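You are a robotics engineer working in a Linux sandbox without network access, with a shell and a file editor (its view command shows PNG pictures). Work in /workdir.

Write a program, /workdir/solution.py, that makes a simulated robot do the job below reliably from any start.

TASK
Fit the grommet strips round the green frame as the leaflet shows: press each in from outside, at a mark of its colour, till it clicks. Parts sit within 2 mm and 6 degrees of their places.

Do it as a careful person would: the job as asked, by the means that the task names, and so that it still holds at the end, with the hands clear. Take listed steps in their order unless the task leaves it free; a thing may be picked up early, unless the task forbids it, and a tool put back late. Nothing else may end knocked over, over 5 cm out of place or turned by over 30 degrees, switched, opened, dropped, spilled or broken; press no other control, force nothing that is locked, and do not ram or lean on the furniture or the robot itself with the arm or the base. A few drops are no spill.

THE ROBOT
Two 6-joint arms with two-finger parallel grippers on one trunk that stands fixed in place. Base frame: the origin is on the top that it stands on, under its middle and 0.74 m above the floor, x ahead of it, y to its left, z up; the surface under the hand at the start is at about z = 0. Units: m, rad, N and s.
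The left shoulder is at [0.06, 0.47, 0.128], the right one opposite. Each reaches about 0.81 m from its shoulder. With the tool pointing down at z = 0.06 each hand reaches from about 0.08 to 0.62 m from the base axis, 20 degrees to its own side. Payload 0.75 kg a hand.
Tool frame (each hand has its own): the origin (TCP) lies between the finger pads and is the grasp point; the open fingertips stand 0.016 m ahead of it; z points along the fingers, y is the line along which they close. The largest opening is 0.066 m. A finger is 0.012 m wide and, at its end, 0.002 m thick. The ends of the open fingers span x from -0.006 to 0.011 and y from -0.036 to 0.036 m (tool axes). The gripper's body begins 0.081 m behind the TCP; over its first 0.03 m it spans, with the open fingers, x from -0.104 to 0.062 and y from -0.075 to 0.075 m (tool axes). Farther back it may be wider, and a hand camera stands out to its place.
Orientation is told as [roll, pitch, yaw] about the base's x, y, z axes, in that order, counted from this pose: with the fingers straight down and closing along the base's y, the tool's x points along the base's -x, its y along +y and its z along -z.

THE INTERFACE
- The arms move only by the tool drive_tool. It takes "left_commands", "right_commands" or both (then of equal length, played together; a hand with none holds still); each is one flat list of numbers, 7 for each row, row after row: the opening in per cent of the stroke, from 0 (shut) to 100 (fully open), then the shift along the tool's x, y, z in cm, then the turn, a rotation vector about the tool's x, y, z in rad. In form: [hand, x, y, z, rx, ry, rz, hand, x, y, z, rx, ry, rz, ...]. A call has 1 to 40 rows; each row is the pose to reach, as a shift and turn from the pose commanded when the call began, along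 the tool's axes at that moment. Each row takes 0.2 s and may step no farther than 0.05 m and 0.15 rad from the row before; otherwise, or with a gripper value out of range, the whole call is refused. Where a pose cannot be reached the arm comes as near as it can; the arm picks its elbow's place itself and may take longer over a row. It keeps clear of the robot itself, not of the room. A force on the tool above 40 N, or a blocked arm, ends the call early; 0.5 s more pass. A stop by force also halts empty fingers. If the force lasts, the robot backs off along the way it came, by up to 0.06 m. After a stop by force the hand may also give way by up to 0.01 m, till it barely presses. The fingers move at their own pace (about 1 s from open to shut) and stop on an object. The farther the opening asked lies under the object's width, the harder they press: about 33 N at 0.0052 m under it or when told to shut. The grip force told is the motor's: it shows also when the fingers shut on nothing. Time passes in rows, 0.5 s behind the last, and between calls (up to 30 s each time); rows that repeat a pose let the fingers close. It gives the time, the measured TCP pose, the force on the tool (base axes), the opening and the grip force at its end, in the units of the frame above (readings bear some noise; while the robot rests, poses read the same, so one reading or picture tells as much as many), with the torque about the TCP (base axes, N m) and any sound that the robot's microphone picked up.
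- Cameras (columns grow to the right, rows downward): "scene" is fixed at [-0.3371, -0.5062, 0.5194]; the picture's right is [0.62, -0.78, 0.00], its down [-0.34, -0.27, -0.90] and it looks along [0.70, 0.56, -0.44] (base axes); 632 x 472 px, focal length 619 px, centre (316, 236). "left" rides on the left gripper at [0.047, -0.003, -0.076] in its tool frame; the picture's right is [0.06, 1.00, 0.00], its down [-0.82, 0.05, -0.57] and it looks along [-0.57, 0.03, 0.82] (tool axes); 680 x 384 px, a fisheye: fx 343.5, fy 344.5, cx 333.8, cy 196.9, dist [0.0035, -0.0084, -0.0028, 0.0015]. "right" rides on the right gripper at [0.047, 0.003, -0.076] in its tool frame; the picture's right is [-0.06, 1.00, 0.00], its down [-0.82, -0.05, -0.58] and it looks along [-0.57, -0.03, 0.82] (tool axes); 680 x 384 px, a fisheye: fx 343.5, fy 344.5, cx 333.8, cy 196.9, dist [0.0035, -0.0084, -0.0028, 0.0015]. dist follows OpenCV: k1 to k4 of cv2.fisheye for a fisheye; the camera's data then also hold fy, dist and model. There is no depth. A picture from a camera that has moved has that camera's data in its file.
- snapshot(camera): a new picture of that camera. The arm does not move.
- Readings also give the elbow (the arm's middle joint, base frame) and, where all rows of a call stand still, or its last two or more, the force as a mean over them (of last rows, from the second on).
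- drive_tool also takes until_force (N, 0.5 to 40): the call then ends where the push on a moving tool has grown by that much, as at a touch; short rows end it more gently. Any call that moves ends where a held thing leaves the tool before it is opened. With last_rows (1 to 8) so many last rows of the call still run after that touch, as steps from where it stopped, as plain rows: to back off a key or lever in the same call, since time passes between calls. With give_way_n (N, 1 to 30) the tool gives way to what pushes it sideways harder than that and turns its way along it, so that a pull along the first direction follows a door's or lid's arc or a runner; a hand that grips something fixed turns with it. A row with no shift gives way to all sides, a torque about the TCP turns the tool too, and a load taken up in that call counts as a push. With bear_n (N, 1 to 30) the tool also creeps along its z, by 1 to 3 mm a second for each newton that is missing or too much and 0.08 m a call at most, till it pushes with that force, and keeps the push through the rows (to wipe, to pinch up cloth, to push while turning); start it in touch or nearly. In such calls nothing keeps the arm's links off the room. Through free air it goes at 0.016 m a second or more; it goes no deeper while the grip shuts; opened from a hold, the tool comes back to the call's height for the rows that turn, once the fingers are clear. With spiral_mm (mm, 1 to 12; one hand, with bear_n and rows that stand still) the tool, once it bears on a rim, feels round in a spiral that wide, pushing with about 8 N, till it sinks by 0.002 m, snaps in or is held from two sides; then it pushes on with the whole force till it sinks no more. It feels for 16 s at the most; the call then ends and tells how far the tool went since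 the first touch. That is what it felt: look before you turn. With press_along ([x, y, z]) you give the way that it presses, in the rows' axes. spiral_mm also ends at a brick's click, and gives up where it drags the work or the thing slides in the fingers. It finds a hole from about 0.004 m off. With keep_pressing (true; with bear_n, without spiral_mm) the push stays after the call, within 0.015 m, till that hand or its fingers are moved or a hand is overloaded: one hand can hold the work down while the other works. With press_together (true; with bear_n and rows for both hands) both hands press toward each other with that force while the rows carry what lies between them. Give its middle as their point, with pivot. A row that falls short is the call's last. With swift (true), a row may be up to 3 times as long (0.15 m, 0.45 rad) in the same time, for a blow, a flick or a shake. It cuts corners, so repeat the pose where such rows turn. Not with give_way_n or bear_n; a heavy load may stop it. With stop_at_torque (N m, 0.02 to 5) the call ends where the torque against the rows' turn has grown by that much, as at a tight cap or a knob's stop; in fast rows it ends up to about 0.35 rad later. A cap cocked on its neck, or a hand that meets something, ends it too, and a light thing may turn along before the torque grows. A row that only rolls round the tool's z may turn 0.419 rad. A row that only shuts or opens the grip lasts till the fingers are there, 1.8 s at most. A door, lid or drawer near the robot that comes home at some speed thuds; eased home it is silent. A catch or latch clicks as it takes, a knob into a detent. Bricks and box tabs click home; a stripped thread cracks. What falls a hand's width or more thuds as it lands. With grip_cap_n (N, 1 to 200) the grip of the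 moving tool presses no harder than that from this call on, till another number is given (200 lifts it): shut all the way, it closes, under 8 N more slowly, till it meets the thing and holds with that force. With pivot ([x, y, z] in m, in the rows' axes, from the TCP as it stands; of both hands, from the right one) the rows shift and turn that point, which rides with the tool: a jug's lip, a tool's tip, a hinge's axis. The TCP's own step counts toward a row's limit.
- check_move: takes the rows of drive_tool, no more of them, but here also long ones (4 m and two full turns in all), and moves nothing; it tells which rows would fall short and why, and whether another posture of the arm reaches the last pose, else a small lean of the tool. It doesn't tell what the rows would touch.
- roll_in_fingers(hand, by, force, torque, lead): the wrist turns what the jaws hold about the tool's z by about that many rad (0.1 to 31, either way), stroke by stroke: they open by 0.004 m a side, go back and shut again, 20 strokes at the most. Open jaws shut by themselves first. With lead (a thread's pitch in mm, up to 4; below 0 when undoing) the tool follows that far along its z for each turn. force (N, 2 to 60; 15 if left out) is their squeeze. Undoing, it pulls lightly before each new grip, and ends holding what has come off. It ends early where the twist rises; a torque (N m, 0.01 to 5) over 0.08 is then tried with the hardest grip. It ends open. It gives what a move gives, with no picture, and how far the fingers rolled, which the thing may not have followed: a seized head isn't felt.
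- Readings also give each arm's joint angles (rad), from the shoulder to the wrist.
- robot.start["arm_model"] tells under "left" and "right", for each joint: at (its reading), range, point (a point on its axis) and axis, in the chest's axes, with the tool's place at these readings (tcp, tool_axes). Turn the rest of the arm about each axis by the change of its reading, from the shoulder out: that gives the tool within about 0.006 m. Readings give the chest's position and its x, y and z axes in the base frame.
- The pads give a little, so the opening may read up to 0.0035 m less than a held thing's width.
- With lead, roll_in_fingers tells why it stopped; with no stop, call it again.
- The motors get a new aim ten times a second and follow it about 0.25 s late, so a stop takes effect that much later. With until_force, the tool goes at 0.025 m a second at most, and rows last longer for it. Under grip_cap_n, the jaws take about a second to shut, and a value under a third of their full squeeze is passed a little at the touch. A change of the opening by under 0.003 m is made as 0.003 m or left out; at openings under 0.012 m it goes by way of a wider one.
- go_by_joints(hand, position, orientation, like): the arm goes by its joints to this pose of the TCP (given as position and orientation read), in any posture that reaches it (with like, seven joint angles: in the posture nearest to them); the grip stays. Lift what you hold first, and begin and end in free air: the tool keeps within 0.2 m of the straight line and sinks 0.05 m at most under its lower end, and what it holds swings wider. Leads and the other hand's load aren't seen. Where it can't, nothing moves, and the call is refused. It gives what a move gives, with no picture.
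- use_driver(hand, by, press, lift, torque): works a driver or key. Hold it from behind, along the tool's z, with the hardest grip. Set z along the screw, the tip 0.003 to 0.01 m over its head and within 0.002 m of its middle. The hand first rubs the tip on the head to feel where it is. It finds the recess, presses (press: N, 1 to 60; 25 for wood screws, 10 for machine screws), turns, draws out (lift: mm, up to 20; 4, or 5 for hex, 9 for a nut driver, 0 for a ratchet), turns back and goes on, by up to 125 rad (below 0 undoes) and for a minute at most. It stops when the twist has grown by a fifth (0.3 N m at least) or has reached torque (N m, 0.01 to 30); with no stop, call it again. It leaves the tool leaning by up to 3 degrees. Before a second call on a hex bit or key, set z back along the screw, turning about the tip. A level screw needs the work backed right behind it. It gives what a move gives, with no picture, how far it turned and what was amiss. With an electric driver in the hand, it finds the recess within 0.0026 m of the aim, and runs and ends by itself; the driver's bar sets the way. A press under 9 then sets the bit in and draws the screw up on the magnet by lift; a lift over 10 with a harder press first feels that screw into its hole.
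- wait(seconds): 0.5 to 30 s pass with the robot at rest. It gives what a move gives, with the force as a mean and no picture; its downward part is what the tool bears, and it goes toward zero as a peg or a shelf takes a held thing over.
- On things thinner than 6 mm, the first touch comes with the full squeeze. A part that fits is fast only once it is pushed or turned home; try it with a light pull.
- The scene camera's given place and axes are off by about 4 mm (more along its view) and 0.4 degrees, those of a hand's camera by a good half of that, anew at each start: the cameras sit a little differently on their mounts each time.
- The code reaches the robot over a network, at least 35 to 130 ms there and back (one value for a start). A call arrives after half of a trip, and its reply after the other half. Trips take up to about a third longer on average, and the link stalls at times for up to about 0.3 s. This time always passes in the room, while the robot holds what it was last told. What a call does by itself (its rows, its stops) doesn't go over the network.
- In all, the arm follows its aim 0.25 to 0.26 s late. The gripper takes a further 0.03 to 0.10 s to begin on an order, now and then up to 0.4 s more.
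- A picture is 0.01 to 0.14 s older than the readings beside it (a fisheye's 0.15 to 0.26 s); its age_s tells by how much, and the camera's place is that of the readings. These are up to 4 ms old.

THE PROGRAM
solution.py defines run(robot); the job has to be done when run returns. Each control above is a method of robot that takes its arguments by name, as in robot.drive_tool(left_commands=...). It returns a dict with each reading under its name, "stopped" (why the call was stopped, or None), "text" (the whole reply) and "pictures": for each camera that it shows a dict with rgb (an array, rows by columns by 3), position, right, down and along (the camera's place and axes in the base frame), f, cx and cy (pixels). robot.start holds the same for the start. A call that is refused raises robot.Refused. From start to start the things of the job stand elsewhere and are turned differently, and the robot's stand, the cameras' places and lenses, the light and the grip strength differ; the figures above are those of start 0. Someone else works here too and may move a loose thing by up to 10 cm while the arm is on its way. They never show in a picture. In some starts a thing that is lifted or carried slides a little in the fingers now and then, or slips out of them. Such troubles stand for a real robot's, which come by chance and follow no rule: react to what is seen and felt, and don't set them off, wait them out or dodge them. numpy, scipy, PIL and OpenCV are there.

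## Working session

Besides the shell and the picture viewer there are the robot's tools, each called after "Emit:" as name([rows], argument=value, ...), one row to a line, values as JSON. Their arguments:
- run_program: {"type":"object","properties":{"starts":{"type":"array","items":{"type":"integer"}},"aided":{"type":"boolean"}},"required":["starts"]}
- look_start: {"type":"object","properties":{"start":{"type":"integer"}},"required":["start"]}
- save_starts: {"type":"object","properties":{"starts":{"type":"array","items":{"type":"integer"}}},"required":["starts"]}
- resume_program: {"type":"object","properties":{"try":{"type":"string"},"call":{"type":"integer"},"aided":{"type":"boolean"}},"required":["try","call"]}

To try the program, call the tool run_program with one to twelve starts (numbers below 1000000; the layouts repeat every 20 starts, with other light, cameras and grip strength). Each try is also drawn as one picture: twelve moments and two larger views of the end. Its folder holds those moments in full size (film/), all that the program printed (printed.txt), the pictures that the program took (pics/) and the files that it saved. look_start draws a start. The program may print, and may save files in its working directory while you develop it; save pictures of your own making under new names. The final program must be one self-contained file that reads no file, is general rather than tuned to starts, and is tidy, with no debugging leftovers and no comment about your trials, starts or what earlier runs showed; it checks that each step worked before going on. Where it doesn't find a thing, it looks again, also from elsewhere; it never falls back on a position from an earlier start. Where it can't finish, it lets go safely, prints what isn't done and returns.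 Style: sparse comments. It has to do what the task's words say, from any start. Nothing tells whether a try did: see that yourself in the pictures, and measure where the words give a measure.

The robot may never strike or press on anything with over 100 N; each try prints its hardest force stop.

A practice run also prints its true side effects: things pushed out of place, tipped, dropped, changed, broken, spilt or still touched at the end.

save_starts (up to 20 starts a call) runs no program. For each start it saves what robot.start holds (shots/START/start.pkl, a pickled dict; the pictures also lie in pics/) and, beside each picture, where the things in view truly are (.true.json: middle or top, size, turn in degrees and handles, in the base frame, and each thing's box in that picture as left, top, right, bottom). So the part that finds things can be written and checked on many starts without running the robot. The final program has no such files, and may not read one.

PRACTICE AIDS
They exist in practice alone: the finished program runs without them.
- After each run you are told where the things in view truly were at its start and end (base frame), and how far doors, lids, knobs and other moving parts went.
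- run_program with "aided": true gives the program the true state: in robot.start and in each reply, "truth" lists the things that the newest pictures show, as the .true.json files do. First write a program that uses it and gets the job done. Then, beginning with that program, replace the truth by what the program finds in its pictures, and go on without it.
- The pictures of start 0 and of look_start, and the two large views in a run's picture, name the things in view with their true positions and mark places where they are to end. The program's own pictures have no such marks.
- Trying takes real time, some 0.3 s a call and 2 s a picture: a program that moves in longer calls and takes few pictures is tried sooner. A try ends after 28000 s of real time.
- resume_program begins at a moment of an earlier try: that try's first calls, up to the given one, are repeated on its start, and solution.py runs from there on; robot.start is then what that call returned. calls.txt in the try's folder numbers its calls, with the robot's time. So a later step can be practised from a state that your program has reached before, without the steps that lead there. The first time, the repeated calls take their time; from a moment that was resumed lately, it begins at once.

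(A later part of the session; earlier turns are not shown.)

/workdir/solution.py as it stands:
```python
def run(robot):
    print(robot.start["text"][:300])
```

View /workdir/tmp/m.png

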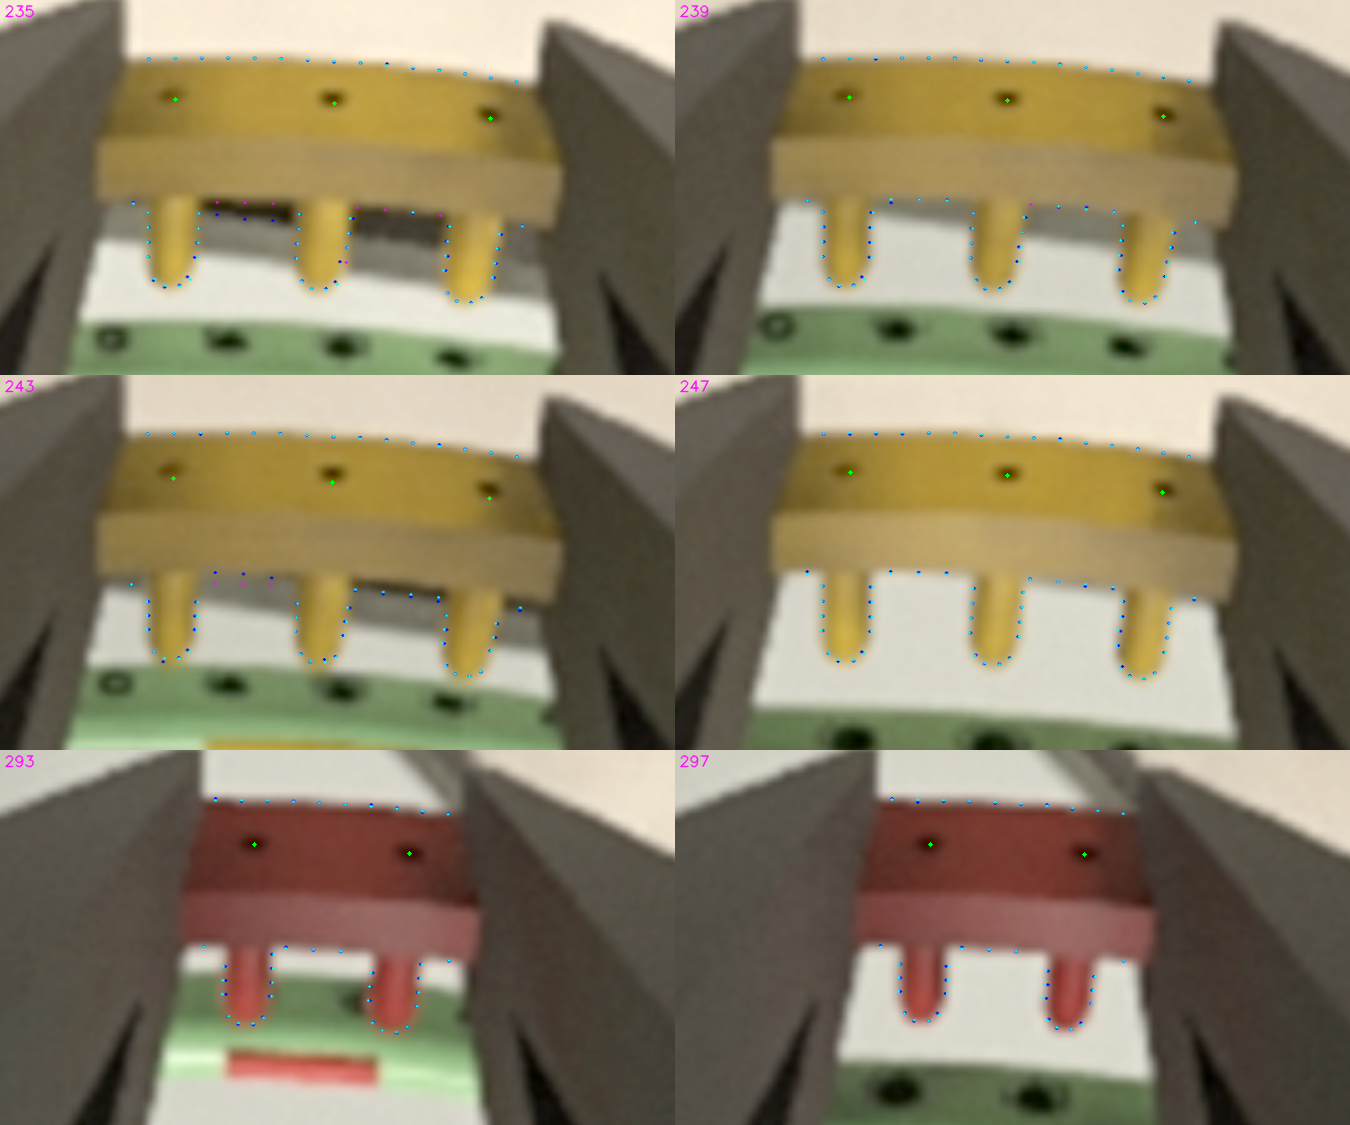

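```bash
cd /workdir; ls; wc -l src/*.py; cat dev/mk.sh; cat dev/ed.py; cat dev/load.py; ls runs | tail -10
```

```text
dev
pics
runs
shots
solution.py
src
start0
tmp
  201 src/a_geometry.py
  326 src/b_vision.py
   62 src/c_chain.py
  263 src/d_arm.py
  503 src/e_job.py
  108 src/z_debug.py
 1463 total
#!/bin/bash
# mk.sh [extra python]  -> dev build;  mk.sh final -> clean build
cd /workdir/src
if [ "$1" = final ]; then cat [a-y]_*.py > ../solution.py; else ( cat [a-z]_*.py; echo "$1" ) > ../solution.py; fi
python3 -m py_compile ../solution.py; rm -rf ../__pycache__
def sub(f,a,b):
    f='/workdir/src/'+f; s=open(f).read(); assert s.count(a)==1,(f,s.count(a),a); open(f,'w').write(s.replace(a,b))
def between(f,a,b,new):
    f='/workdir/src/'+f; s=open(f).read(); assert s.count(a)==1,(f,s.count(a),a); i=s.index(a); j=s.index(b,i+1) if b else len(s); open(f,'w').write(s[:i]+new+s[j:])
import sys,glob,pickle,json,time
sys.path.insert(0,'/workdir/dev')
for f in sorted(glob.glob('/workdir/src/[a-y]_*.py')): exec(compile(open(f).read(),f,'exec'))
from view import montage,plot
np.set_printoptions(precision=2,suppress=True,linewidth=200)
def deg(v): return np.r_[v[:3],np.degrees(v[3:])]
def start(s): return pickle.load(open(f'/workdir/shots/{s}/start.pkl','rb'))
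def toolpose(r,side): 
    a=r[side+'_orientation']; return pose(np.array(r[side+'_position'])*1000,downward(a[2],a[1],a[0]))
def dots(pic,T,meas,z=2,box=None,gam=1):
    pts,uv,n,o,w=meas; im=cv2.resize((255*(pic.rgb/255)**gam).astype(np.uint8),None,fx=z,fy=z,interpolation=cv2.INTER_CUBIC)
    P=lambda u:tuple(((u+.5)*z*16-8).astype(int))
    for a,b,c in zip(uv,n,o):
        if np.isfinite(c): cv2.circle(im,P(a+b*c),14,(0,0,255),-1,cv2.LINE_AA,4)
        cv2.circle(im,P(a),12,(255,0,255) if not abs(c)<.9 else (0,255,255),-1,cv2.LINE_AA,4)
    return im if box is None else im[box[1]*z:box[3]*z,box[0]*z:box[2]*z]
from PIL import Image
class Run:
    def __init__(s,name):
        s.dir=glob.glob(f'/workdir/runs/{name}*')[0]; s.start,s.log=pickle.load(open(s.dir+'/log.pkl','rb'))
        s.files=[f for f in sorted(glob.glob(s.dir+'/pics/*.png'),key=lambda f:int(f.split('/')[-1].split('_')[0])) if not f.split('/')[-1].startswith('000_')]
        s.snaps=[e for e in s.log if e[0]=='call' and e[2]=='snapshot']; s.file={e[1]:f for e,f in zip(s.snaps,s.files)}; s.call={e[1]:e for e in s.log if e[0]=='call'}
    def rgb(s,n): return np.array(Image.open(s.file[n]).convert('RGB'))
    def pic(s,n):
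        d=dict(list(s.call[n][4]['pictures'].values())[0]); d['rgb']=s.rgb(n); return Picture(d)
    def of(s,kind,n=None): return [e for e in s.log if e[0]==kind and (n is None or e[1]==n)]
def aims(r,side):
    """commanded and measured joints after each drive call"""
    ch=Chain(r.start,side); aim=toolpose(r.start,side); out={}
    for n,e in sorted(r.call.items()):
        if e[2]=='drive_tool' and side+'_commands' in e[3]:
            row=np.array(e[3][side+'_commands'][-7:]); aim=aim@from_vector(np.r_[row[1:4]*10,row[4:]])
            if e[4]['stopped']: aim=toolpose(e[4],side)
            out[n]=(ch.inverse(aim),ch.inverse(toolpose(e[4],side)),np.array(e[4][side+'_force']))
    return ch,out
020_start0
021_start0
022_start0
023_start0
024_start0
025_start0
026_start0
027_start0
028_start0
029_start0
```

```bash
cd /workdir; cat src/a_geometry.py
```

```text
"""Fits the grommet strips round the racket frame. Lengths are in mm, angles in rad."""

import itertools

import cv2
import numpy as np
from scipy import linalg, ndimage

RED, YELLOW, BLACK = 2, 3, 4  # a kind of strip goes by its number of pegs
COLOUR = {RED: "red", YELLOW: "yellow", BLACK: "black"}
# The leaflet's order. A place is counted in holes from the throat, plus on the far side.
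PLACES = ([(BLACK, k) for k in (23, 29, 35, -35, -29, -23)]
          + [(YELLOW, k) for k in (17.5, 12.5, -17.5, -12.5)]
          + [(RED, k) for k in (8, 4, -8, -4)])

PITCH = 9.416
FRAME_HEIGHT = 85.0
HALF_LENGTH = {RED: 8.51, YELLOW: 13.33, BLACK: 17.92}
HALF_HEIGHT, THICKNESS, BEND = 5.0, 4.0, 0.0087
PEG_LENGTH, PEG_RADIUS = 9.6, 1.58
UPRIGHT, ON_PEGS, ON_BACK = 0.0, 0.405, -np.pi / 2

STROKE = 66.0
TIP_HALF_WIDTH, FRONT_SLOPE = 4.9, 0.349
X, Y, Z = np.eye(3)


class Trouble(Exception):
    """A step did not work."""


# ---------------------------------------------------------------- geometry

def rotation(vector):
    return cv2.Rodrigues(np.asarray(vector, float))[0]


def rotation_vector(R):
    w = np.array([R[2, 1] - R[1, 2], R[0, 2] - R[2, 0], R[1, 0] - R[0, 1]]) / 2
    size = np.linalg.norm(w) + 1e-15
    return w / size * np.arctan2(size, (np.trace(R) - 1) / 2)


def pose(position=(0, 0, 0), R=np.eye(3)):
    T = np.eye(4)
    T[:3, :3], T[:3, 3] = R, position
    return T


def from_vector(v):
    return pose(v[:3], rotation(v[3:]))


def to_vector(T):
    return np.r_[T[:3, 3], rotation_vector(T[:3, :3])]


def inverse(T):
    return pose(-T[:3, :3].T @ T[:3, 3], T[:3, :3].T)


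def apply(T, points):
    return points @ T[:3, :3].T + T[:3, 3]


def shifted(T, by):
    return pose(T[:3, 3] + by, T[:3, :3])


def unit(v):
    return v / (np.linalg.norm(v, axis=-1, keepdims=True) + 1e-12)


def orthonormal(columns):
    u, _, v = np.linalg.svd(np.array(columns, float).T)
    return u @ v


def turned(yaw, pitch=0.0, roll=0.0):
    return rotation(Z * yaw) @ rotation(Y * pitch) @ rotation(X * roll)


def downward(yaw, lean=0.0, roll=0.0):
    """Axes of a hand that points down; a lean below zero tips it to its camera's side."""
    return turned(yaw, lean, roll) @ np.diag([-1.0, 1.0, -1.0])


def angle_about(axis, a, b):
    a, b = a - axis * (a @ axis), b - axis * (b @ axis)
    return np.arctan2(axis @ np.cross(a, b), a @ b)


def wrap(angle):
    return (angle + np.pi) % (2 * np.pi) - np.pi


# ---------------------------------------------------------------- the parts

class Ring:
    """The frame's head, about its middle, y toward the throat; `arc` runs from the throat."""

    half_width, half_height, roundness = 3.295, 4.818, 2.72
    mark_height, mark_half_width = 5.53, 1.77
    mark_arcs = np.array([k * PITCH for _, k in PLACES])
    mark_halves = np.array([{RED: 6.43, YELLOW: 11.22, BLACK: 15.93}[n] for n, _ in PLACES])

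    def __init__(self):
        bearing = np.linspace(-np.pi, np.pi, 2001)
        r = self.radius(bearing)
        self.line = np.c_[r * np.sin(bearing), r * np.cos(bearing), 0 * r]
        length = np.r_[0, np.cumsum(np.linalg.norm(np.diff(self.line, axis=0), axis=1))]
        self.arcs = length - length[1000]
        self.tangents = unit(np.gradient(self.line, axis=0))
        self.half_round = self.arcs[-1]

    @staticmethod
    def radius(bearing):
        terms = (113.351, 7.462, -0.719, -0.127, -0.093)
        return sum(c * np.cos(2 * i * bearing) for i, c in enumerate(terms))

    def at(self, arc):
        """Centre line, tangent and outward normal."""
        centre, tangent = (np.stack([np.interp(arc, self.arcs, c) for c in table.T], -1)
                           for table in (self.line, self.tangents))
        return centre, tangent, np.cross(Z, tangent)

    def outline(self, arc, side, eye):
        centre, _, out = self.at(arc)
        view = centre - eye
        a = -view[:, 2] * side * self.half_width
        b = (view * out).sum(1) * side * self.half_height
        power = self.roundness / (self.roundness - 1)
        norm = (np.abs(a) ** power + np.abs(b) ** power) ** (1 / power)
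        a, b = (np.sign(v) * np.abs(v / norm)[:, None].ravel() ** (power - 1) for v in (a, b))
        return centre + np.outer(a, np.ones(3)) * out * self.half_width + np.outer(b, Z) * self.half_height

    def seat(self, k):
        """Pose of a strip that is home at place k."""
        centre, _, out = self.at(k * PITCH)
        out = unit(out)
        return pose(centre + 3.5 * out, np.c_[-out, np.cross(Z, -out), Z])

    def distance(self, points):
        """From the centre line."""
        x, y, z = points.T
        return np.hypot(np.hypot(x, y) - self.radius(np.arctan2(x, y)), z)


class StripShape:
    """A strip about the middle of its inner face, x along the pegs and y along its length."""

    def __init__(self, kind):
        self.half = HALF_LENGTH[kind]
        self.sag = BEND * self.half ** 2 / 2
        y = (np.arange(kind) - (kind - 1) / 2) * PITCH
        self.roots = np.c_[BEND * y * y / 2, y, 0 * y]
        self.tips = self.roots + X * PEG_LENGTH
        self.sections = np.array([[self.plate(u, v, w) for v in (0, 1) for w in (-1, 1)]
                                  for u in np.linspace(-1, 1, 5)])
        self.corners = np.vstack([self.sections.reshape(-1, 3), self.tips - Z * PEG_RADIUS])
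        self.sides = np.array([(self.plate(u, v, w), unit(Y + X * BEND * u * self.half))
                               for u in np.linspace(-0.86, 0.86, 5 * kind)
                               for v in (0, 1) for w in (-1, 1)])
        self.ends = np.array([(self.plate(u, v, w), X) for u in (-1, 1)
                              for v in (0.35, 0.65) for w in (-1, 1)]
                             + [(self.plate(u, v, w), Z) for u in (-1, 1)
                                for v in (0, 1) for w in (-0.6, -0.2, 0.2, 0.6)])

    def plate(self, along, back, up):
        y = along * self.half
        return np.array([BEND * y * y / 2 - back * THICKNESS, y, up * HALF_HEIGHT])

    def peg_rims(self, eye, angles):
        """Points and tangents on the outline of the pegs' round ends."""
        centre = self.tips - X * PEG_RADIUS
        view = unit(centre - eye)
        across = unit(np.cross(view, X))[:, None]
        ahead = np.cross(across, view[:, None])
        sin, cos = np.sin(angles)[None, :, None], np.cos(angles)[None, :, None]
        return centre[:, None] + PEG_RADIUS * (across * sin + ahead * cos), across * cos - ahead * sin

    def pieces(self, eye):
        """Point sets whose convex hulls make up the strip as seen from the eye."""
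        rims = self.peg_rims(eye, np.linspace(-np.pi, np.pi, 12, endpoint=False))[0]
        shanks = rims[:, [3, 9]] - X * (PEG_LENGTH - PEG_RADIUS)
        return (np.concatenate([self.sections[:-1], self.sections[1:]], 1),
                np.concatenate([rims, shanks], 1))

    def edges(self, eye, with_ends):
        """Points and tangents of all edges that may lie on the outline."""
        rims, tangents = self.peg_rims(eye, np.array([-np.pi / 2, np.pi / 2, -0.8, -0.3, 0.3, 0.8]))
        shanks = (rims[:, :2, None] - np.outer(np.linspace(0.4, 7.2, 7), X)).reshape(-1, 3)
        plate = np.vstack([self.sides, self.ends]) if with_ends else self.sides
        return (np.vstack([plate[:, 0], rims[:, 2:].reshape(-1, 3), shanks]),
                np.vstack([plate[:, 1], tangents[:, 2:].reshape(-1, 3), np.tile(X, (len(shanks), 1))]))


RING = Ring()
SHAPE = {kind: StripShape(kind) for kind in COLOUR}
```

```bash
cd /workdir; cat src/b_vision.py
```

```text
# ---------------------------------------------------------------- pictures

def greenness(rgb):
    return (rgb[..., 1] - np.maximum(rgb[..., 0], rgb[..., 2])) / (rgb.mean(-1) + 20)


def redness(rgb):
    return (rgb[..., 0] - 1.25 * rgb[..., 1]) / (rgb.mean(-1) + 15)


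def yellowness(rgb):
    return 1.6 * (0.62 * np.minimum(rgb[..., 0], rgb[..., 1]) - rgb[..., 2]) / (rgb.mean(-1) + 15)


def darkness(rgb):
    return -0.8 * np.log(np.maximum(rgb[..., :2].max(-1), 0) + 15)


def blackness(rgb):
    return darkness(rgb) - 0.8 * np.ptp(rgb, axis=-1) / (np.maximum(rgb.mean(-1), 0) + 15)


TINT = {RED: redness, YELLOW: yellowness, BLACK: blackness}


class Picture:
    def __init__(self, data):
        self.rgb = np.asarray(data["rgb"], np.float32)
        self.size = np.array(self.rgb.shape[1::-1])
        self.focal = np.array([data["f"], data["fy"]])
        self.centre = np.array([data["cx"], data["cy"]])
        self.lens = np.r_[np.asarray(data["dist"])[::-1], 1.0]
        self.read_pose = pose(np.asarray(data["position"]) * 1000,
                              orthonormal([data["right"], data["down"], data["along"]]))
        self.fingers = np.zeros(self.rgb.shape[:2], np.uint8)

    def mask_fingers(self, T, opening):
        front, back = finger_outline(opening, np.linspace(90, 0, 10), np.linspace(0, 40, 5))
        for side, border in ((1, self.size[0]), (-1, 0)):
            uv = self.project(T, np.vstack([front, back]) * [1, side, 1])
            outline = np.vstack([uv, [border, uv[-1, 1]], [border, self.size[1]]])
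            cv2.fillPoly(self.fingers, [np.round(outline).astype(np.int32)], 1)
        self.fingers = cv2.dilate(self.fingers, np.ones((5, 5)))

    def project(self, T, points):
        P = apply(T, points)
        radius = np.hypot(P[..., 0], P[..., 1]) + 1e-9
        angle = np.minimum(np.arctan2(radius, P[..., 2]), 1.4)
        scale = angle * np.polyval(self.lens, angle ** 2) / radius
        return P[..., :2] * scale[..., None] * self.focal + self.centre

    def ray(self, uv):
        flat = (uv - self.centre) / self.focal
        angle = seen = np.linalg.norm(flat, axis=-1, keepdims=True) + 1e-9
        for _ in range(5):
            angle = seen / np.polyval(self.lens, angle ** 2)
        return np.concatenate([flat * np.sin(angle) / seen, np.cos(angle)], -1)

    def shows(self, uv, margin=6):
        return ((uv > margin) & (uv < self.size - 1 - margin)).all(-1)

    def lookup(self, image, uv):
        u, v = np.moveaxis(np.clip(np.round(uv), 0, self.size - 1).astype(int), -1, 0)
        return image[v, u]

    def normals(self, T, points, tangents):
        uv = self.project(T, points)
        along = unit(self.project(T, points + 0.1 * tangents) - uv)
        return uv, np.c_[-along[:, 1], along[:, 0]]

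    def edges(self, uv, normal, reach, tint, step):
        """Where the tint falls off along each normal, to a fraction of a pixel (nan: nowhere)."""
        if not len(uv):
            return np.zeros(0)
        offsets = np.arange(-reach - 3, reach + 3.01, 0.5)
        line = uv[:, None] + offsets[:, None] * normal[:, None]
        aside = 0.6 * normal[:, None, ::-1] * [-1, 1]
        profile = sum(cv2.remap(self.rgb, (line + k * aside).astype(np.float32), None, cv2.INTER_CUBIC,
                                borderMode=cv2.BORDER_REPLICATE) for k in (-1, 0, 1)) / 3
        level = tint(profile)
        fall = (level[:, :-6] - level[:, 6:])[:, 3:-3]
        at = fall.argmax(1) + 6
        window = profile[np.arange(len(uv))[:, None], at[:, None] + np.arange(-5, 6)]
        inner, outer = window[:, :2].mean(1), window[:, -2:].mean(1)
        # Only the part of the change that shading cannot make counts, unless one side is black.
        axis = outer - inner * ((outer * inner).sum(1) / ((inner ** 2).sum(1) + 1))[:, None]
        black = (outer.max(1) < 0.45 * inner.max(1)) | (tint in (darkness, blackness))
        axis[black] = (outer - inner)[black]
        mix = ((window - inner[:, None]) * axis[:, None]).sum(-1)
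        mix = np.clip(mix / (((outer - inner) * axis).sum(1)[:, None] + 1e-6), -0.2, 1.2)
        found = offsets[at] + 2 - (mix[:, 1:-2] + mix[:, 2:-1]).sum(1) / 4
        return np.where((fall.max(1) > step) & (np.linalg.norm(axis, axis=1) > 10), found, np.nan)

    def draw_strip(self, canvas, T, kind, corner=0, zoom=1):
        for group in SHAPE[kind].pieces(inverse(T)[:3, 3]):
            for piece in (self.project(T, group) - corner + 0.5) * zoom - 0.5:
                cv2.fillConvexPoly(canvas, cv2.convexHull((piece * 16).astype(np.int32)), 1, 8, 4)
        return canvas

    def strip_mask(self, T, kind, margin, zoom):
        uv = self.project(T, SHAPE[kind].corners)
        corner = np.floor(uv.min(0)) - margin
        size = (uv.max(0) + margin - corner).astype(int) * zoom
        return self.draw_strip(np.zeros(size[::-1], np.uint8), T, kind, corner, zoom), corner


class Fit:
    """A model's pose in a picture, drawn to the edges found and held by a prior covariance.

    `measure(T, reach)` gives model points, their pixels, normals, edge offsets and weights.
    """

    def __init__(self, picture, guess, prior, measure, reaches, start=np.zeros(6)):
        self.change, stiffness = start.copy(), np.linalg.inv(prior)
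        for reach in reaches:
            points, uv, normal, offset, weight = measure(guess @ from_vector(self.change), reach)
            expected, seen = len(points), np.isfinite(offset)
            points, normal, weight = points[seen], normal[seen], weight[seen]
            target = (uv[seen] * normal).sum(1) + offset[seen]

            def miss(change):
                return (picture.project(guess @ from_vector(change), points) * normal).sum(1) - target

            error = miss(self.change)
            slope = np.array([(miss(self.change + d) - error) / d.sum()
                              for d in np.diag([0.02] * 3 + [2e-4] * 3)]).T
            step = np.zeros(6)
            for scale in np.geomspace(reach, reach / 5, 8):
                trust = weight / (1 + ((error + slope @ step) / scale) ** 2)
                self.information = slope.T @ (slope * trust[:, None])
                step = -np.linalg.solve(self.information + stiffness,
                                        slope.T @ (trust * error) + stiffness @ self.change)
            self.change = self.change + step
        self.pose = guess @ from_vector(self.change)
        self.count = int((np.abs(error + slope @ step) < 0.9).sum())
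        self.share = self.count / max(expected, 1)


def spread(*sigmas):
    return np.diag(np.square(sigmas))


def finger_outline(opening, front, back):
    """Points at these heights on a finger's two edges, about the point midway between the fingertips."""
    return (np.c_[-TIP_HALF_WIDTH - np.tan(FRONT_SLOPE) * front, opening / 2 + 0.1 * front, -front],
            np.c_[TIP_HALF_WIDTH + 0.21 * back, opening / 2 + 2 + 0.4 * back, -back])


def finger_edges(picture, T, reach):
    height = np.linspace(2, 22, 12)
    end = np.outer(np.linspace(-3.6, 3.6, 8), X) + Y * STROKE / 2
    points = np.vstack([end, *finger_outline(STROKE, height, height)])
    tangents = np.repeat([[-1, 0, 0], [-np.tan(FRONT_SLOPE), 0.1, -1], [-0.21, -0.4, 1]], [8, 12, 12], 0)
    points, tangents = np.vstack([points, points * [1, -1, 1]]), np.vstack([tangents, tangents * [-1, 1, -1]])
    uv, normal = picture.normals(T, points, tangents)
    return points, uv, normal, picture.edges(uv, normal, reach, darkness, 0.35), np.full(len(uv), 2.0)


# ---------------------------------------------------------------- seeing the frame

def search_frame(picture, camera):
    """The frame's rough pose from its outline in a view from above, or None."""
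    cell = 3.0
    grid = np.mgrid[-40:720:cell, -420:620:cell].transpose(1, 2, 0)
    uv = picture.project(inverse(camera), np.dstack([grid, np.full(grid.shape[:2], FRAME_HEIGHT)]))
    green = (picture.lookup(greenness(picture.rgb), uv) > 0.11) & picture.shows(uv, 1)
    green = green.astype(np.float32)
    line = np.vstack([RING.line[::10], np.outer(np.arange(122, 210, 3.0), Y)])
    best = (0.0, None)
    for yaw in np.arange(-np.pi, np.pi, 0.087):
        template = np.zeros((151, 151), np.float32)
        template[tuple(np.round((line @ turned(yaw).T)[:, :2] / cell + 75).astype(int).T)] = 1
        template = cv2.GaussianBlur(template, (0, 0), 1.8) - cv2.GaussianBlur(template, (0, 0), 6)
        _, score, _, (j, i) = cv2.minMaxLoc(cv2.filter2D(green, -1, template, borderType=cv2.BORDER_CONSTANT))
        best = max(best, (score, pose([*grid[i, j], FRAME_HEIGHT], turned(yaw))), key=lambda b: b[0])
    return best[1] if best[0] > 25 else None


def pull_to_green(picture, guess, prior):
    """A change of the frame's pose that lays its centre line on the green pixels."""
    green = ndimage.binary_closing(greenness(picture.rgb) > 0.11, iterations=2)
    gap = ndimage.distance_transform_edt(~green) - ndimage.distance_transform_edt(green)
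    gap = cv2.GaussianBlur(gap.astype(np.float32), (0, 0), 1.5)
    line = np.vstack([RING.line[::8], np.outer(np.arange(130, 195, 3.0), Y)])
    change, stiffness = np.zeros(6), np.linalg.inv(prior)
    for scale in np.geomspace(20, 2, 18):
        T = guess @ from_vector(change)
        uv = picture.project(T, line)
        points = line[picture.shows(uv) & (picture.lookup(picture.fingers, uv) == 0)]
        depth = 2.5 * picture.focal[0] / np.linalg.norm(apply(T, points), axis=1)

        def miss(x):
            u, v = picture.project(guess @ from_vector(x), points).T
            return np.maximum(ndimage.map_coordinates(gap, [v, u], order=1, mode="nearest") + depth, 0)

        error = miss(change)
        slope = np.array([(miss(change + d) - miss(change - d)) / (2 * d.sum())
                          for d in np.diag([0.2] * 3 + [0.002] * 3)]).T
        trust = 0.1 / (1 + (error / scale) ** 2)
        change = change - np.linalg.solve(slope.T @ (slope * trust[:, None]) + stiffness,
                                          slope.T @ (trust * error) + stiffness @ change)
    return change


def frame_edges(picture, hidden, T, reach):
    """The head's outline, clear of its marks and eyelets, and the ends of the marks."""
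    eye = inverse(T)[:3, 3]
    arc = np.arange(-RING.half_round + 1, RING.half_round, 1.0)
    close = np.linalg.norm(RING.at(arc)[0] - eye, axis=1) < 150
    arc = arc[(np.abs(arc) > 14) & (close | (np.arange(len(arc)) % 2 == 0))]
    centre, tangent, out = RING.at(arc)
    marked = (np.abs(arc[:, None] - RING.mark_arcs) < RING.mark_halves + 2).any(1)
    holed = np.abs(np.abs(arc) % PITCH - PITCH / 2) < 3
    gap = 2.5 + 1.3 * picture.focal[0] / np.linalg.norm(centre - eye, axis=1)
    found = []
    for side in (1, -1):
        points = RING.outline(arc, side, eye)
        uv, normal = picture.normals(T, points, tangent)

        def beyond(others):
            return ((uv - picture.project(T, others)) * normal).sum(1)

        normal *= np.sign(beyond(centre))[:, None]
        usable = ~(marked & (beyond(centre + Z * RING.mark_height) < gap + 0.5))
        usable &= ~(holed & (np.minimum(beyond(centre + 4 * out), beyond(centre - 5 * out)) < gap))
        usable &= picture.lookup(hidden, uv + 2 * normal) == 0
        found.append((points, uv, normal, usable, reach, 1.0))
    for end, across in itertools.product((1, -1), (0.0, 0.8)):
        centre, tangent, out = RING.at(RING.mark_arcs + end * RING.mark_halves)
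        points = centre + Z * RING.mark_height + across * out
        uv = picture.project(T, points)
        normal = unit(picture.project(T, points - end * 0.3 * tangent) - uv)
        view = unit(eye - points)
        usable = (view[:, 2] > 0.45) & (np.linalg.norm(points - eye, axis=1) < 260)
        found.append((points, uv, normal, usable, 2 * reach, 3.0))
    parts = []
    for points, uv, normal, usable, span, weight in found:
        usable &= picture.shows(uv) & (picture.lookup(hidden, uv) == 0)
        points, uv, normal = points[usable], uv[usable], normal[usable]
        offset = picture.edges(uv, normal, span, greenness, 0.07)
        parts.append((points, uv, normal, offset, np.full(len(uv), weight)))
    return [np.concatenate(column) for column in zip(*parts)]


# ---------------------------------------------------------------- seeing strips

def strip_edges(picture, kind, held, T, reach):
    points, tangents = SHAPE[kind].edges(inverse(T)[:3, 3], not held)
    uv, normal = picture.normals(T, points, tangents)
    mask, corner = picture.strip_mask(T, kind, 8, 4)

    def covered(pixels):
        u, v = np.clip((pixels - corner + 0.5) * 4, 0, np.array(mask.shape[::-1]) - 1).astype(int).T
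        return mask[v, u] > 0

    normal[covered(uv + 0.8 * normal)] *= -1
    aside = normal[:, ::-1] * [-1, 1]
    usable = (picture.shows(uv) & covered(uv - 2.5 * normal) & ~covered(uv + 0.8 * normal)
              & ~covered(uv + 3 * normal + aside) & ~covered(uv + 3 * normal - aside))
    points, uv, normal = points[usable], uv[usable], normal[usable]
    return points, uv, normal, picture.edges(uv, normal, reach, TINT[kind], 0.16), np.full(len(uv), 3.0)


def match_strip(picture, level, kind, T, search, held=False):
    """Slides the strip's silhouette over the tint image; gives the likeness and the shifted pose."""
    mask, corner = picture.strip_mask(T, kind, 6, 3)
    template = cv2.resize(mask.astype(np.float32), None, fx=1 / 3, fy=1 / 3, interpolation=cv2.INTER_AREA)
    if held:
        trim = 7 + int(0.08 * template.shape[1])
        template, corner = template[:, trim:-trim], corner + [trim, 0]
    size = np.array(template.shape[::-1]) + 2 * search
    region = cv2.getRectSubPix(level, tuple(map(int, size)), tuple(corner - search + (size - 1) / 2))
    _, score, _, at = cv2.minMaxLoc(cv2.matchTemplate(region, template, cv2.TM_CCOEFF_NORMED))
    uv = picture.project(T, np.zeros(3)) + at - search
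    return score, pose(picture.ray(uv) * np.linalg.norm(T[:3, 3]), T[:3, :3])


def strip_fits(picture, kind, seeds, search, prior, held=False):
    """Fits the most promising of the seed poses; gives each fit with its likeness."""
    level = TINT[kind](picture.rgb)
    if kind == BLACK and not held:
        level = np.where(picture.fingers > 0, np.median(level[picture.fingers == 0]), level)
    matches = sorted((match_strip(picture, level, kind, T, search, held) for T in seeds), key=lambda m: -m[0])
    fits = [Fit(picture, T, prior(T), lambda T, reach: strip_edges(picture, kind, held, T, reach), (4, 3, 2, 2))
            for _, T in matches[:5]]
    return [(match_strip(picture, level, kind, fit.pose, 1, held)[0], fit) for fit in fits]


def strip_blobs(picture, camera, kind):
    """Places near the table where the picture shows a patch of this strip's colour and size."""
    level = cv2.GaussianBlur({**TINT, BLACK: darkness}[kind](picture.rgb), (0, 0), 0.8)
    width = int(20 * picture.focal[0] / camera[2, 3]) | 1
    raised = cv2.morphologyEx(level, cv2.MORPH_TOPHAT, np.ones((width, width)))
    if kind == RED:
        mask = level > 0.42
    elif kind == YELLOW:
        mask = (raised > 0.24) & (level > 0.1) & (picture.fingers == 0)
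    else:
        mask = (raised > 0.45) & (np.abs(redness(picture.rgb)) < 0.45) & (picture.fingers == 0)
    _, _, stats, centres = cv2.connectedComponentsWithStats(mask.astype(np.uint8))
    places = []
    for (_, _, w, h, area), uv in zip(stats[1:], centres[1:]):
        ray = camera[:3, :3] @ picture.ray(uv)
        if ray[2] > -0.45 or not picture.shows(uv, 10):
            continue
        distance = (10 - camera[2, 3]) / ray[2]
        pixel = distance / picture.focal[0]
        if 28 * kind < area * pixel ** 2 < 170 * kind and max(w, h) * pixel < 2 * HALF_LENGTH[kind] + 16:
            places.append(camera[:3, 3] + distance * ray)
    return places


def resting_strip(picture, camera, kind, place, headings, search):
    """Pose of a strip that lies near this place in one of the ways that it can lie, or None."""
    def prior(T):
        up = (camera @ T)[2, :3]
        return linalg.block_diag(16 * np.eye(3) - 7 * np.outer(up, up), 0.015 ** 2 * np.eye(3) + 0.01 * np.outer(up, up))

    seeds = [inverse(camera) @ pose(place, turned(heading, pitch))
             for pitch in (UPRIGHT, ON_PEGS, ON_BACK) for heading in headings]
    score, fit = max(strip_fits(picture, kind, seeds, search, prior),
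                     key=lambda r: r[0] + 0.35 * r[1].share - 0.06 * abs((camera @ r[1].pose)[2, 0]))
    strip = camera @ fit.pose
    return strip if score > 0.7 and fit.share > 0.45 and -8 < strip[2, 3] < 28 else None
```

```bash
cd /workdir; cat src/c_chain.py src/d_arm.py
```

```text
# ---------------------------------------------------------------- kinematics

class Chain:
    """Waist, shoulder, elbow and a wrist whose three axes meet."""

    joints = [0, 1, 3, 4, 5, 6]

    def __init__(self, start, side):
        model = start["arm_model"][side]
        chest = pose(np.array(start["chest position"]) * 1000, orthonormal(start["chest axes"]))
        self.home = np.array(model["at"])[self.joints]
        self.limits = np.array(model["range"])[self.joints]
        self.points = apply(chest, np.array(model["point"])[self.joints] * 1000)
        self.axes = unit(np.array(model["axis"])[self.joints]) @ chest[:3, :3].T
        self.tool = chest @ pose(np.array(model["tcp"]) * 1000, orthonormal(model["tool_axes"]))
        self.shoulder, self.elbow, self.wrist = self.points[[1, 2, 4]]
        self.wrist_in_tool = apply(inverse(self.tool), self.wrist)
        self.straight = self.home[2] - angle_about(self.axes[2], self.elbow - self.shoulder, self.wrist - self.elbow)

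    def links(self, q):
        T, links = np.eye(4), []
        for axis, point, angle in zip(self.axes, self.points, q - self.home):
            R = rotation(axis * angle)
            T = T @ pose(point - R @ point, R)
            links.append(T)
        return links

    def forward(self, q):
        return self.links(q)[-1] @ self.tool

    def inverse(self, T):
        return self.closed_form(T @ inverse(self.forward(self.closed_form(T))) @ T)

    def closed_form(self, T):
        a, change = self.axes, np.zeros(6)
        wrist = apply(T, self.wrist_in_tool) - self.shoulder
        upper, fore = self.elbow - self.shoulder, self.wrist - self.elbow
        change[0] = angle_about(a[0], upper + fore, wrist)
        bend = angle_about(a[2], upper, fore)
        cos = (wrist @ wrist - upper @ upper - fore @ fore) / (2 * np.linalg.norm(upper) * np.linalg.norm(fore))
        change[2] = np.sign(bend) * np.arccos(np.clip(cos, -1, 1)) - bend
        waist, elbow = rotation(a[0] * change[0]), rotation(a[2] * change[2])
        change[1] = angle_about(a[1], upper + elbow @ fore, waist.T @ wrist)
        R = (waist @ rotation(a[1] * change[1]) @ elbow).T @ T[:3, :3] @ self.tool[:3, :3].T
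        bend = angle_about(a[4], a[3], a[5])
        change[4] = np.sign(bend) * np.arccos(np.clip(a[3] @ R @ a[5], -1, 1)) - bend
        pitch = rotation(a[4] * change[4])
        change[3] = angle_about(a[3], pitch @ a[5], R @ a[5])
        change[5] = angle_about(a[5], a[4], (rotation(a[3] * change[3]) @ pitch).T @ R @ a[4])
        return wrap(self.home + change)

    def moments(self, q):
        """The weight's moment about shoulder and elbow, roughly, in N m."""
        links = self.links(q)
        centres = [apply(links[1], (self.shoulder + self.elbow) / 2), apply(links[2], (self.elbow + self.wrist) / 2),
                   apply(links[5] @ self.tool, -130 * Z)]
        out = np.cross(links[0][:3, :3] @ self.axes[1], Z)
        upper, fore, hand = np.array(centres) @ out
        shoulder, elbow = self.shoulder @ out, apply(links[1], self.elbow) @ out
        return 0.0098 * np.abs([0.8 * upper + 0.7 * fore + hand - 2.5 * shoulder, 0.7 * fore + hand - 1.7 * elbow])


# ---------------------------------------------------------------- the arms

class Belief:
    """Kalman filter on where the frame is and on how each arm differs from its readings."""

    OFFSET, LOCAL, SAG, MOUNT = slice(0, 6), slice(6, 12), slice(12, 14), slice(14, 17)
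    LOCAL_SIGMA = np.array([1.2, 1.5, 2.0, 4.0, 4.0, 4.0]) * 1e-3
    FRAME = slice(34, 37)

    def __init__(self):
        arm = np.r_[0.015, 0.02, 0.025, 0.045, 0.045, 0.045, self.LOCAL_SIGMA, 0.002, 0.002, 1.5, 1.5, 2.5]
        self.state = np.zeros(37)
        self.covariance = spread(*arm, *arm, 0, 0, 0)

    def frame(self, state=None):
        x, y, yaw = (self.state if state is None else state)[self.FRAME]
        return pose([x, y, FRAME_HEIGHT], turned(yaw))

    def place_frame(self, T):
        self.state[self.FRAME] = T[0, 3], T[1, 3], angle_about(Z, X, T[:3, 0])
        self.covariance[self.FRAME] = self.covariance[:, self.FRAME] = 0
        self.loosen_frame(30)

    def loosen_frame(self, mm):
        self.covariance[self.FRAME, self.FRAME] += spread(mm, mm, mm / 250)

    def forget_local(self, first, moved):
        """The part of an arm's error that the model leaves out fades as the arm moves on."""
        keep = 0.97 * np.exp(-np.linalg.norm(moved * [4, 4, 3, 1, 1, 0.7]))
        rows = np.arange(first + self.LOCAL.start, first + self.LOCAL.stop)
        self.state[rows] *= keep
        self.covariance[rows] *= keep
        self.covariance[:, rows] *= keep
        self.covariance[rows, rows] += (1 - keep ** 2) * self.LOCAL_SIGMA ** 2

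    def slope(self, view):
        back = inverse(view(self.state))
        return np.array([to_vector(back @ view(self.state + d)) / 1e-4 for d in np.eye(37) * 1e-4]).T

    def absorb(self, view, slope, fit):
        cross = self.covariance @ slope.T
        prior = slope @ cross
        for _ in range(3):
            self.state = self.state + cross @ np.linalg.solve(prior, to_vector(inverse(view(self.state)) @ fit.pose))
        self.covariance -= cross @ np.linalg.solve(np.eye(6) + fit.information @ prior, fit.information) @ cross.T
        self.covariance = (self.covariance + self.covariance.T) / 2


class Arm:
    """One arm. Goals are true poses of the point midway between the fingertips, in tool axes."""

    TRAVEL_HEIGHT = FRAME_HEIGHT + 45
    TIP = pose([3, 0, 16])

    def __init__(self, robot, side, belief):
        self.robot, self.side, self.belief = robot, side, belief
        self.first = 0 if side == "left" else 17
        self.chain = Chain(robot.start, side)
        self.reply = robot.start
        self.aim = self.read_tool()
        self.opening = STROKE
        picture = Picture(robot.start["pictures"][side])
        self.read_mount = inverse(self.aim) @ picture.read_pose
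        self.tip_in_camera = inverse(self.read_mount) @ self.TIP
        self.knows_fingertips = False
        self.find_fingertips(picture)
        self.last_looked = self.joints()
        self.load, self.gripped, self.held = None, None, None
        self.parked = False
        self.clicked = False

    def read_tool(self):
        roll, pitch, yaw = self.reply[self.side + "_orientation"]
        return pose(np.array(self.reply[self.side + "_position"]) * 1000, downward(yaw, pitch, roll))

    def joints(self):
        return self.chain.inverse(self.read_tool())

    def width(self):
        return self.reply[self.side + "_gripper_width"] * 1000

    def errors(self, moments, state=None):
        """What has to be added to the joints' readings, and the fingertips' pose on the tool."""
        own = (self.belief.state if state is None else state)[self.first:self.first + 17]
        change = own[Belief.OFFSET] + own[Belief.LOCAL]
        change[1:3] += own[Belief.SAG] * (moments - [7.0, 3.8])
        return change, shifted(self.TIP, own[Belief.MOUNT])

    def tip(self, q=None, moments=None, state=None):
        q = self.joints() if q is None else q
        change, tip = self.errors(self.chain.moments(q) if moments is None else moments, state)
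        return self.chain.forward(q + change) @ tip

    def readings_for(self, goal):
        true = self.chain.inverse(goal @ inverse(self.errors(np.zeros(2))[1]))
        q = true - self.errors(self.chain.moments(true))[0]
        return wrap(true - self.errors(self.chain.moments(q))[0]), true[2]

    def solve(self, goal, spare=0.0):
        """Joint readings that put the fingertips at the goal, or None if no angle is left to spare."""
        q, elbow = self.readings_for(goal)
        room = min((q - self.chain.limits[:, 0]).min(), (self.chain.limits[:, 1] - q).min(),
                   min(q[2], elbow + 0.08) - self.chain.straight - 0.23, 1.6 - abs(q[3]), q[4] - 0.15)
        return q if room > spare + 0.03 else None

    def reach(self, goal):
        q = self.solve(goal)
        if q is None:
            raise Trouble(f"the {self.side} arm cannot reach its goal")
        return q

    def near(self, goal, leeway=8):
        """For a point on the way, which may move toward the shoulder."""
        inward = unit((self.chain.shoulder - goal[:3, 3]) * [1, 1, 0])
        for distance in np.arange(0, leeway + 1, 4):
            q = self.solve(shifted(goal, inward * distance))
            if q is not None:
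                return q
        q = np.clip(self.readings_for(goal)[0], *(self.chain.limits + [0.03, -0.03]).T)
        q[2] = max(q[2], self.chain.straight + 0.2)
        return q

    def play(self, q):
        """How far each joint trails its command for friction."""
        return np.array([4.0, 1.7 * self.chain.moments(q)[0], 5.0, 2.0, 1.2, 4.0]) * 1e-3

    def drive(self, aims, step=30.0, hold=1):
        """Commands the joints through these aims, with at most `step` to a row."""
        q, poses = self.chain.inverse(self.aim), []
        for aim in aims:
            move = to_vector(inverse(self.chain.forward(q)) @ self.chain.forward(aim))
            rows = int(max(np.linalg.norm(move[:3]) / step, np.linalg.norm(move[3:]) / 0.125,
                           np.abs(aim - q).max() / 0.125)) + 1
            poses += [self.chain.forward(q + (aim - q) * (i + 1) / rows) for i in range(rows)]
            q = aim
        self.parked = False
        self.send(poses + poses[-1:] * hold)

    def send(self, poses):
        while poses:
            rows = []
            while poses and len(rows) < 7 * 40:
                move = to_vector(inverse(self.aim) @ poses[0])
                if np.linalg.norm(move[3:]) > 2.6:
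                    break
                rows += [self.opening / STROKE * 100, *move[:3] / 10, *move[3:]]
                last = poses.pop(0)
            self.reply = self.robot.drive_tool(**{self.side + "_commands": [float(v) for v in rows]})
            self.aim = last
            self.clicked |= any(word in str(self.reply.get("heard")) for word in ("snap", "click"))
            if self.reply["stopped"]:
                self.aim = self.read_tool()
                raise Trouble(self.reply["stopped"])

    def grip(self, opening):
        self.opening = opening
        self.send([self.aim] * 5)

    def follow(self, path, trim=0.0, step=30.0):
        """Moves the joints through the path, taking up their play at every turn."""
        q, sides, aims = self.joints(), np.zeros(6), []
        for goal in path:
            ahead = np.where(np.abs(goal - q) > 1e-3, np.sign(goal - q), sides)
            if (ahead != sides).any():
                aims.append(q + ahead * self.play(q) + trim)
            aims.append(goal + ahead * self.play(goal) + trim)
            q, sides = goal, ahead
        self.drive(aims, step)

    def vertical(self, T, heights):
        """Joint path over the pose; above the frame it may give way toward the shoulder."""
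        return [self.near(shifted(T, Z * (z - T[2, 3])), 200 if z > FRAME_HEIGHT + 30 else 8) for z in heights]

    def lift(self, height):
        here = self.tip()
        if here[2, 3] < height - 3:
            self.follow(self.vertical(here, steps(here[2, 3], height)))

    def travel(self, goal, height=TRAVEL_HEIGHT):
        """Up, across and down."""
        here = self.tip()
        start, end = max(height, here[2, 3]), max(height, goal[2, 3])
        up = self.vertical(here, steps(here[2, 3], start))
        down = self.vertical(goal, np.r_[end, steps(end, goal[2, 3])])
        a, b = self.tip(up[-1])[:3, 3], self.tip(down[0])[:3, 3]
        across = []
        for part in steps(0, 1, 1 / (1 + max(np.linalg.norm(b - a) / 60, np.abs(down[0] - up[-1]).max() / 0.5)))[:-1]:
            q = up[-1] + (down[0] - up[-1]) * part
            straight = self.solve(pose(a + (b - a) * part, self.tip(q)[:3, :3]))
            across.append(straight if straight is not None and np.abs(straight - q).max() < 0.8 else q)
        self.follow(up + across + down)

    def park(self):
        if not self.parked:
            inward = -np.sign(self.chain.shoulder[1])
            self.travel(pose(self.chain.shoulder * [1, 1, 0] + [230, 150 * inward, 190], downward(0.3 * inward)))
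            self.parked = True

    def picture(self):
        """A new picture, and the camera's true pose as a function of the belief's state."""
        picture = Picture(self.robot.snapshot(camera=self.side)["pictures"][self.side])
        if not self.knows_fingertips and self.opening == STROKE:
            self.find_fingertips(picture)
        picture.mask_fingers(self.tip_in_camera, self.width())
        q = self.chain.inverse(picture.read_pose @ inverse(self.read_mount))
        self.belief.forget_local(self.first, q - self.last_looked)
        self.last_looked, moments = q, self.chain.moments(q)
        return picture, lambda state=None: self.tip(q, moments, state) @ inverse(self.tip_in_camera)

    def find_fingertips(self, picture):
        fit = Fit(picture, self.tip_in_camera, spread(3, 3, 3, 0.005, 0.005, 0.005),
                  lambda T, reach: finger_edges(picture, T, reach), (22, 12, 6, 3, 2))
        if fit.share > 0.8:
            self.tip_in_camera, self.knows_fingertips = fit.pose, True


def steps(start, end, size=25.0):
    return np.linspace(start, end, int(abs(end - start) / size) + 2)[1:]


class Approach:
    """Keeps the joints on one side of their play along a short way, and learns how far they fall short."""

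    def __init__(self, arm, start, end):
        self.arm, self.way = arm, unit((end - start)[:3, 3])
        q = arm.reach(end)
        run = (q - arm.near(start)) * 10 / np.linalg.norm((end - start)[:3, 3])
        self.sides = np.where(run < 0, -1.0, 1.0)
        self.run = self.sides * np.maximum(np.abs(run), arm.play(q) + 0.003)
        self.trim, self.passes = np.zeros(6), 0

    def learn(self, q, gain):
        self.trim = self.trim + gain * np.clip(q - self.arm.joints(), -0.03, 0.03)

    def come(self, goal):
        """Backs off and comes to the goal again."""
        q = self.arm.reach(goal)
        self.arm.follow([q - self.run, q], self.trim, step=6.0)
        self.learn(q, (1.0, 0.7, 0.45, 0.35)[min(self.passes, 3)])
        self.passes += 1

    def miss(self, goal, points=np.zeros((1, 3))):
        """How far these points of the hand are off the line of approach; along it counts a quarter."""
        off = apply(self.arm.tip(), points) - apply(goal, points)
        return np.linalg.norm(off - 0.75 * np.outer(off @ self.way, self.way), axis=1).max()

    def settle(self, goal, tolerance):
        for _ in range(4):
            if self.passes and self.miss(goal) < tolerance:
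                break
            self.come(goal)

    def advance(self, goal):
        """Goes on to the goal; gives the distance that is left."""
        q = self.arm.reach(goal)
        self.arm.drive([q + self.sides * self.arm.play(q) + self.trim], step=4.0)
        return (goal - self.arm.tip())[:3, 3] @ self.way

    def insist(self, goal):
        self.learn(self.arm.reach(goal), 1.0)
        return self.advance(goal)
```

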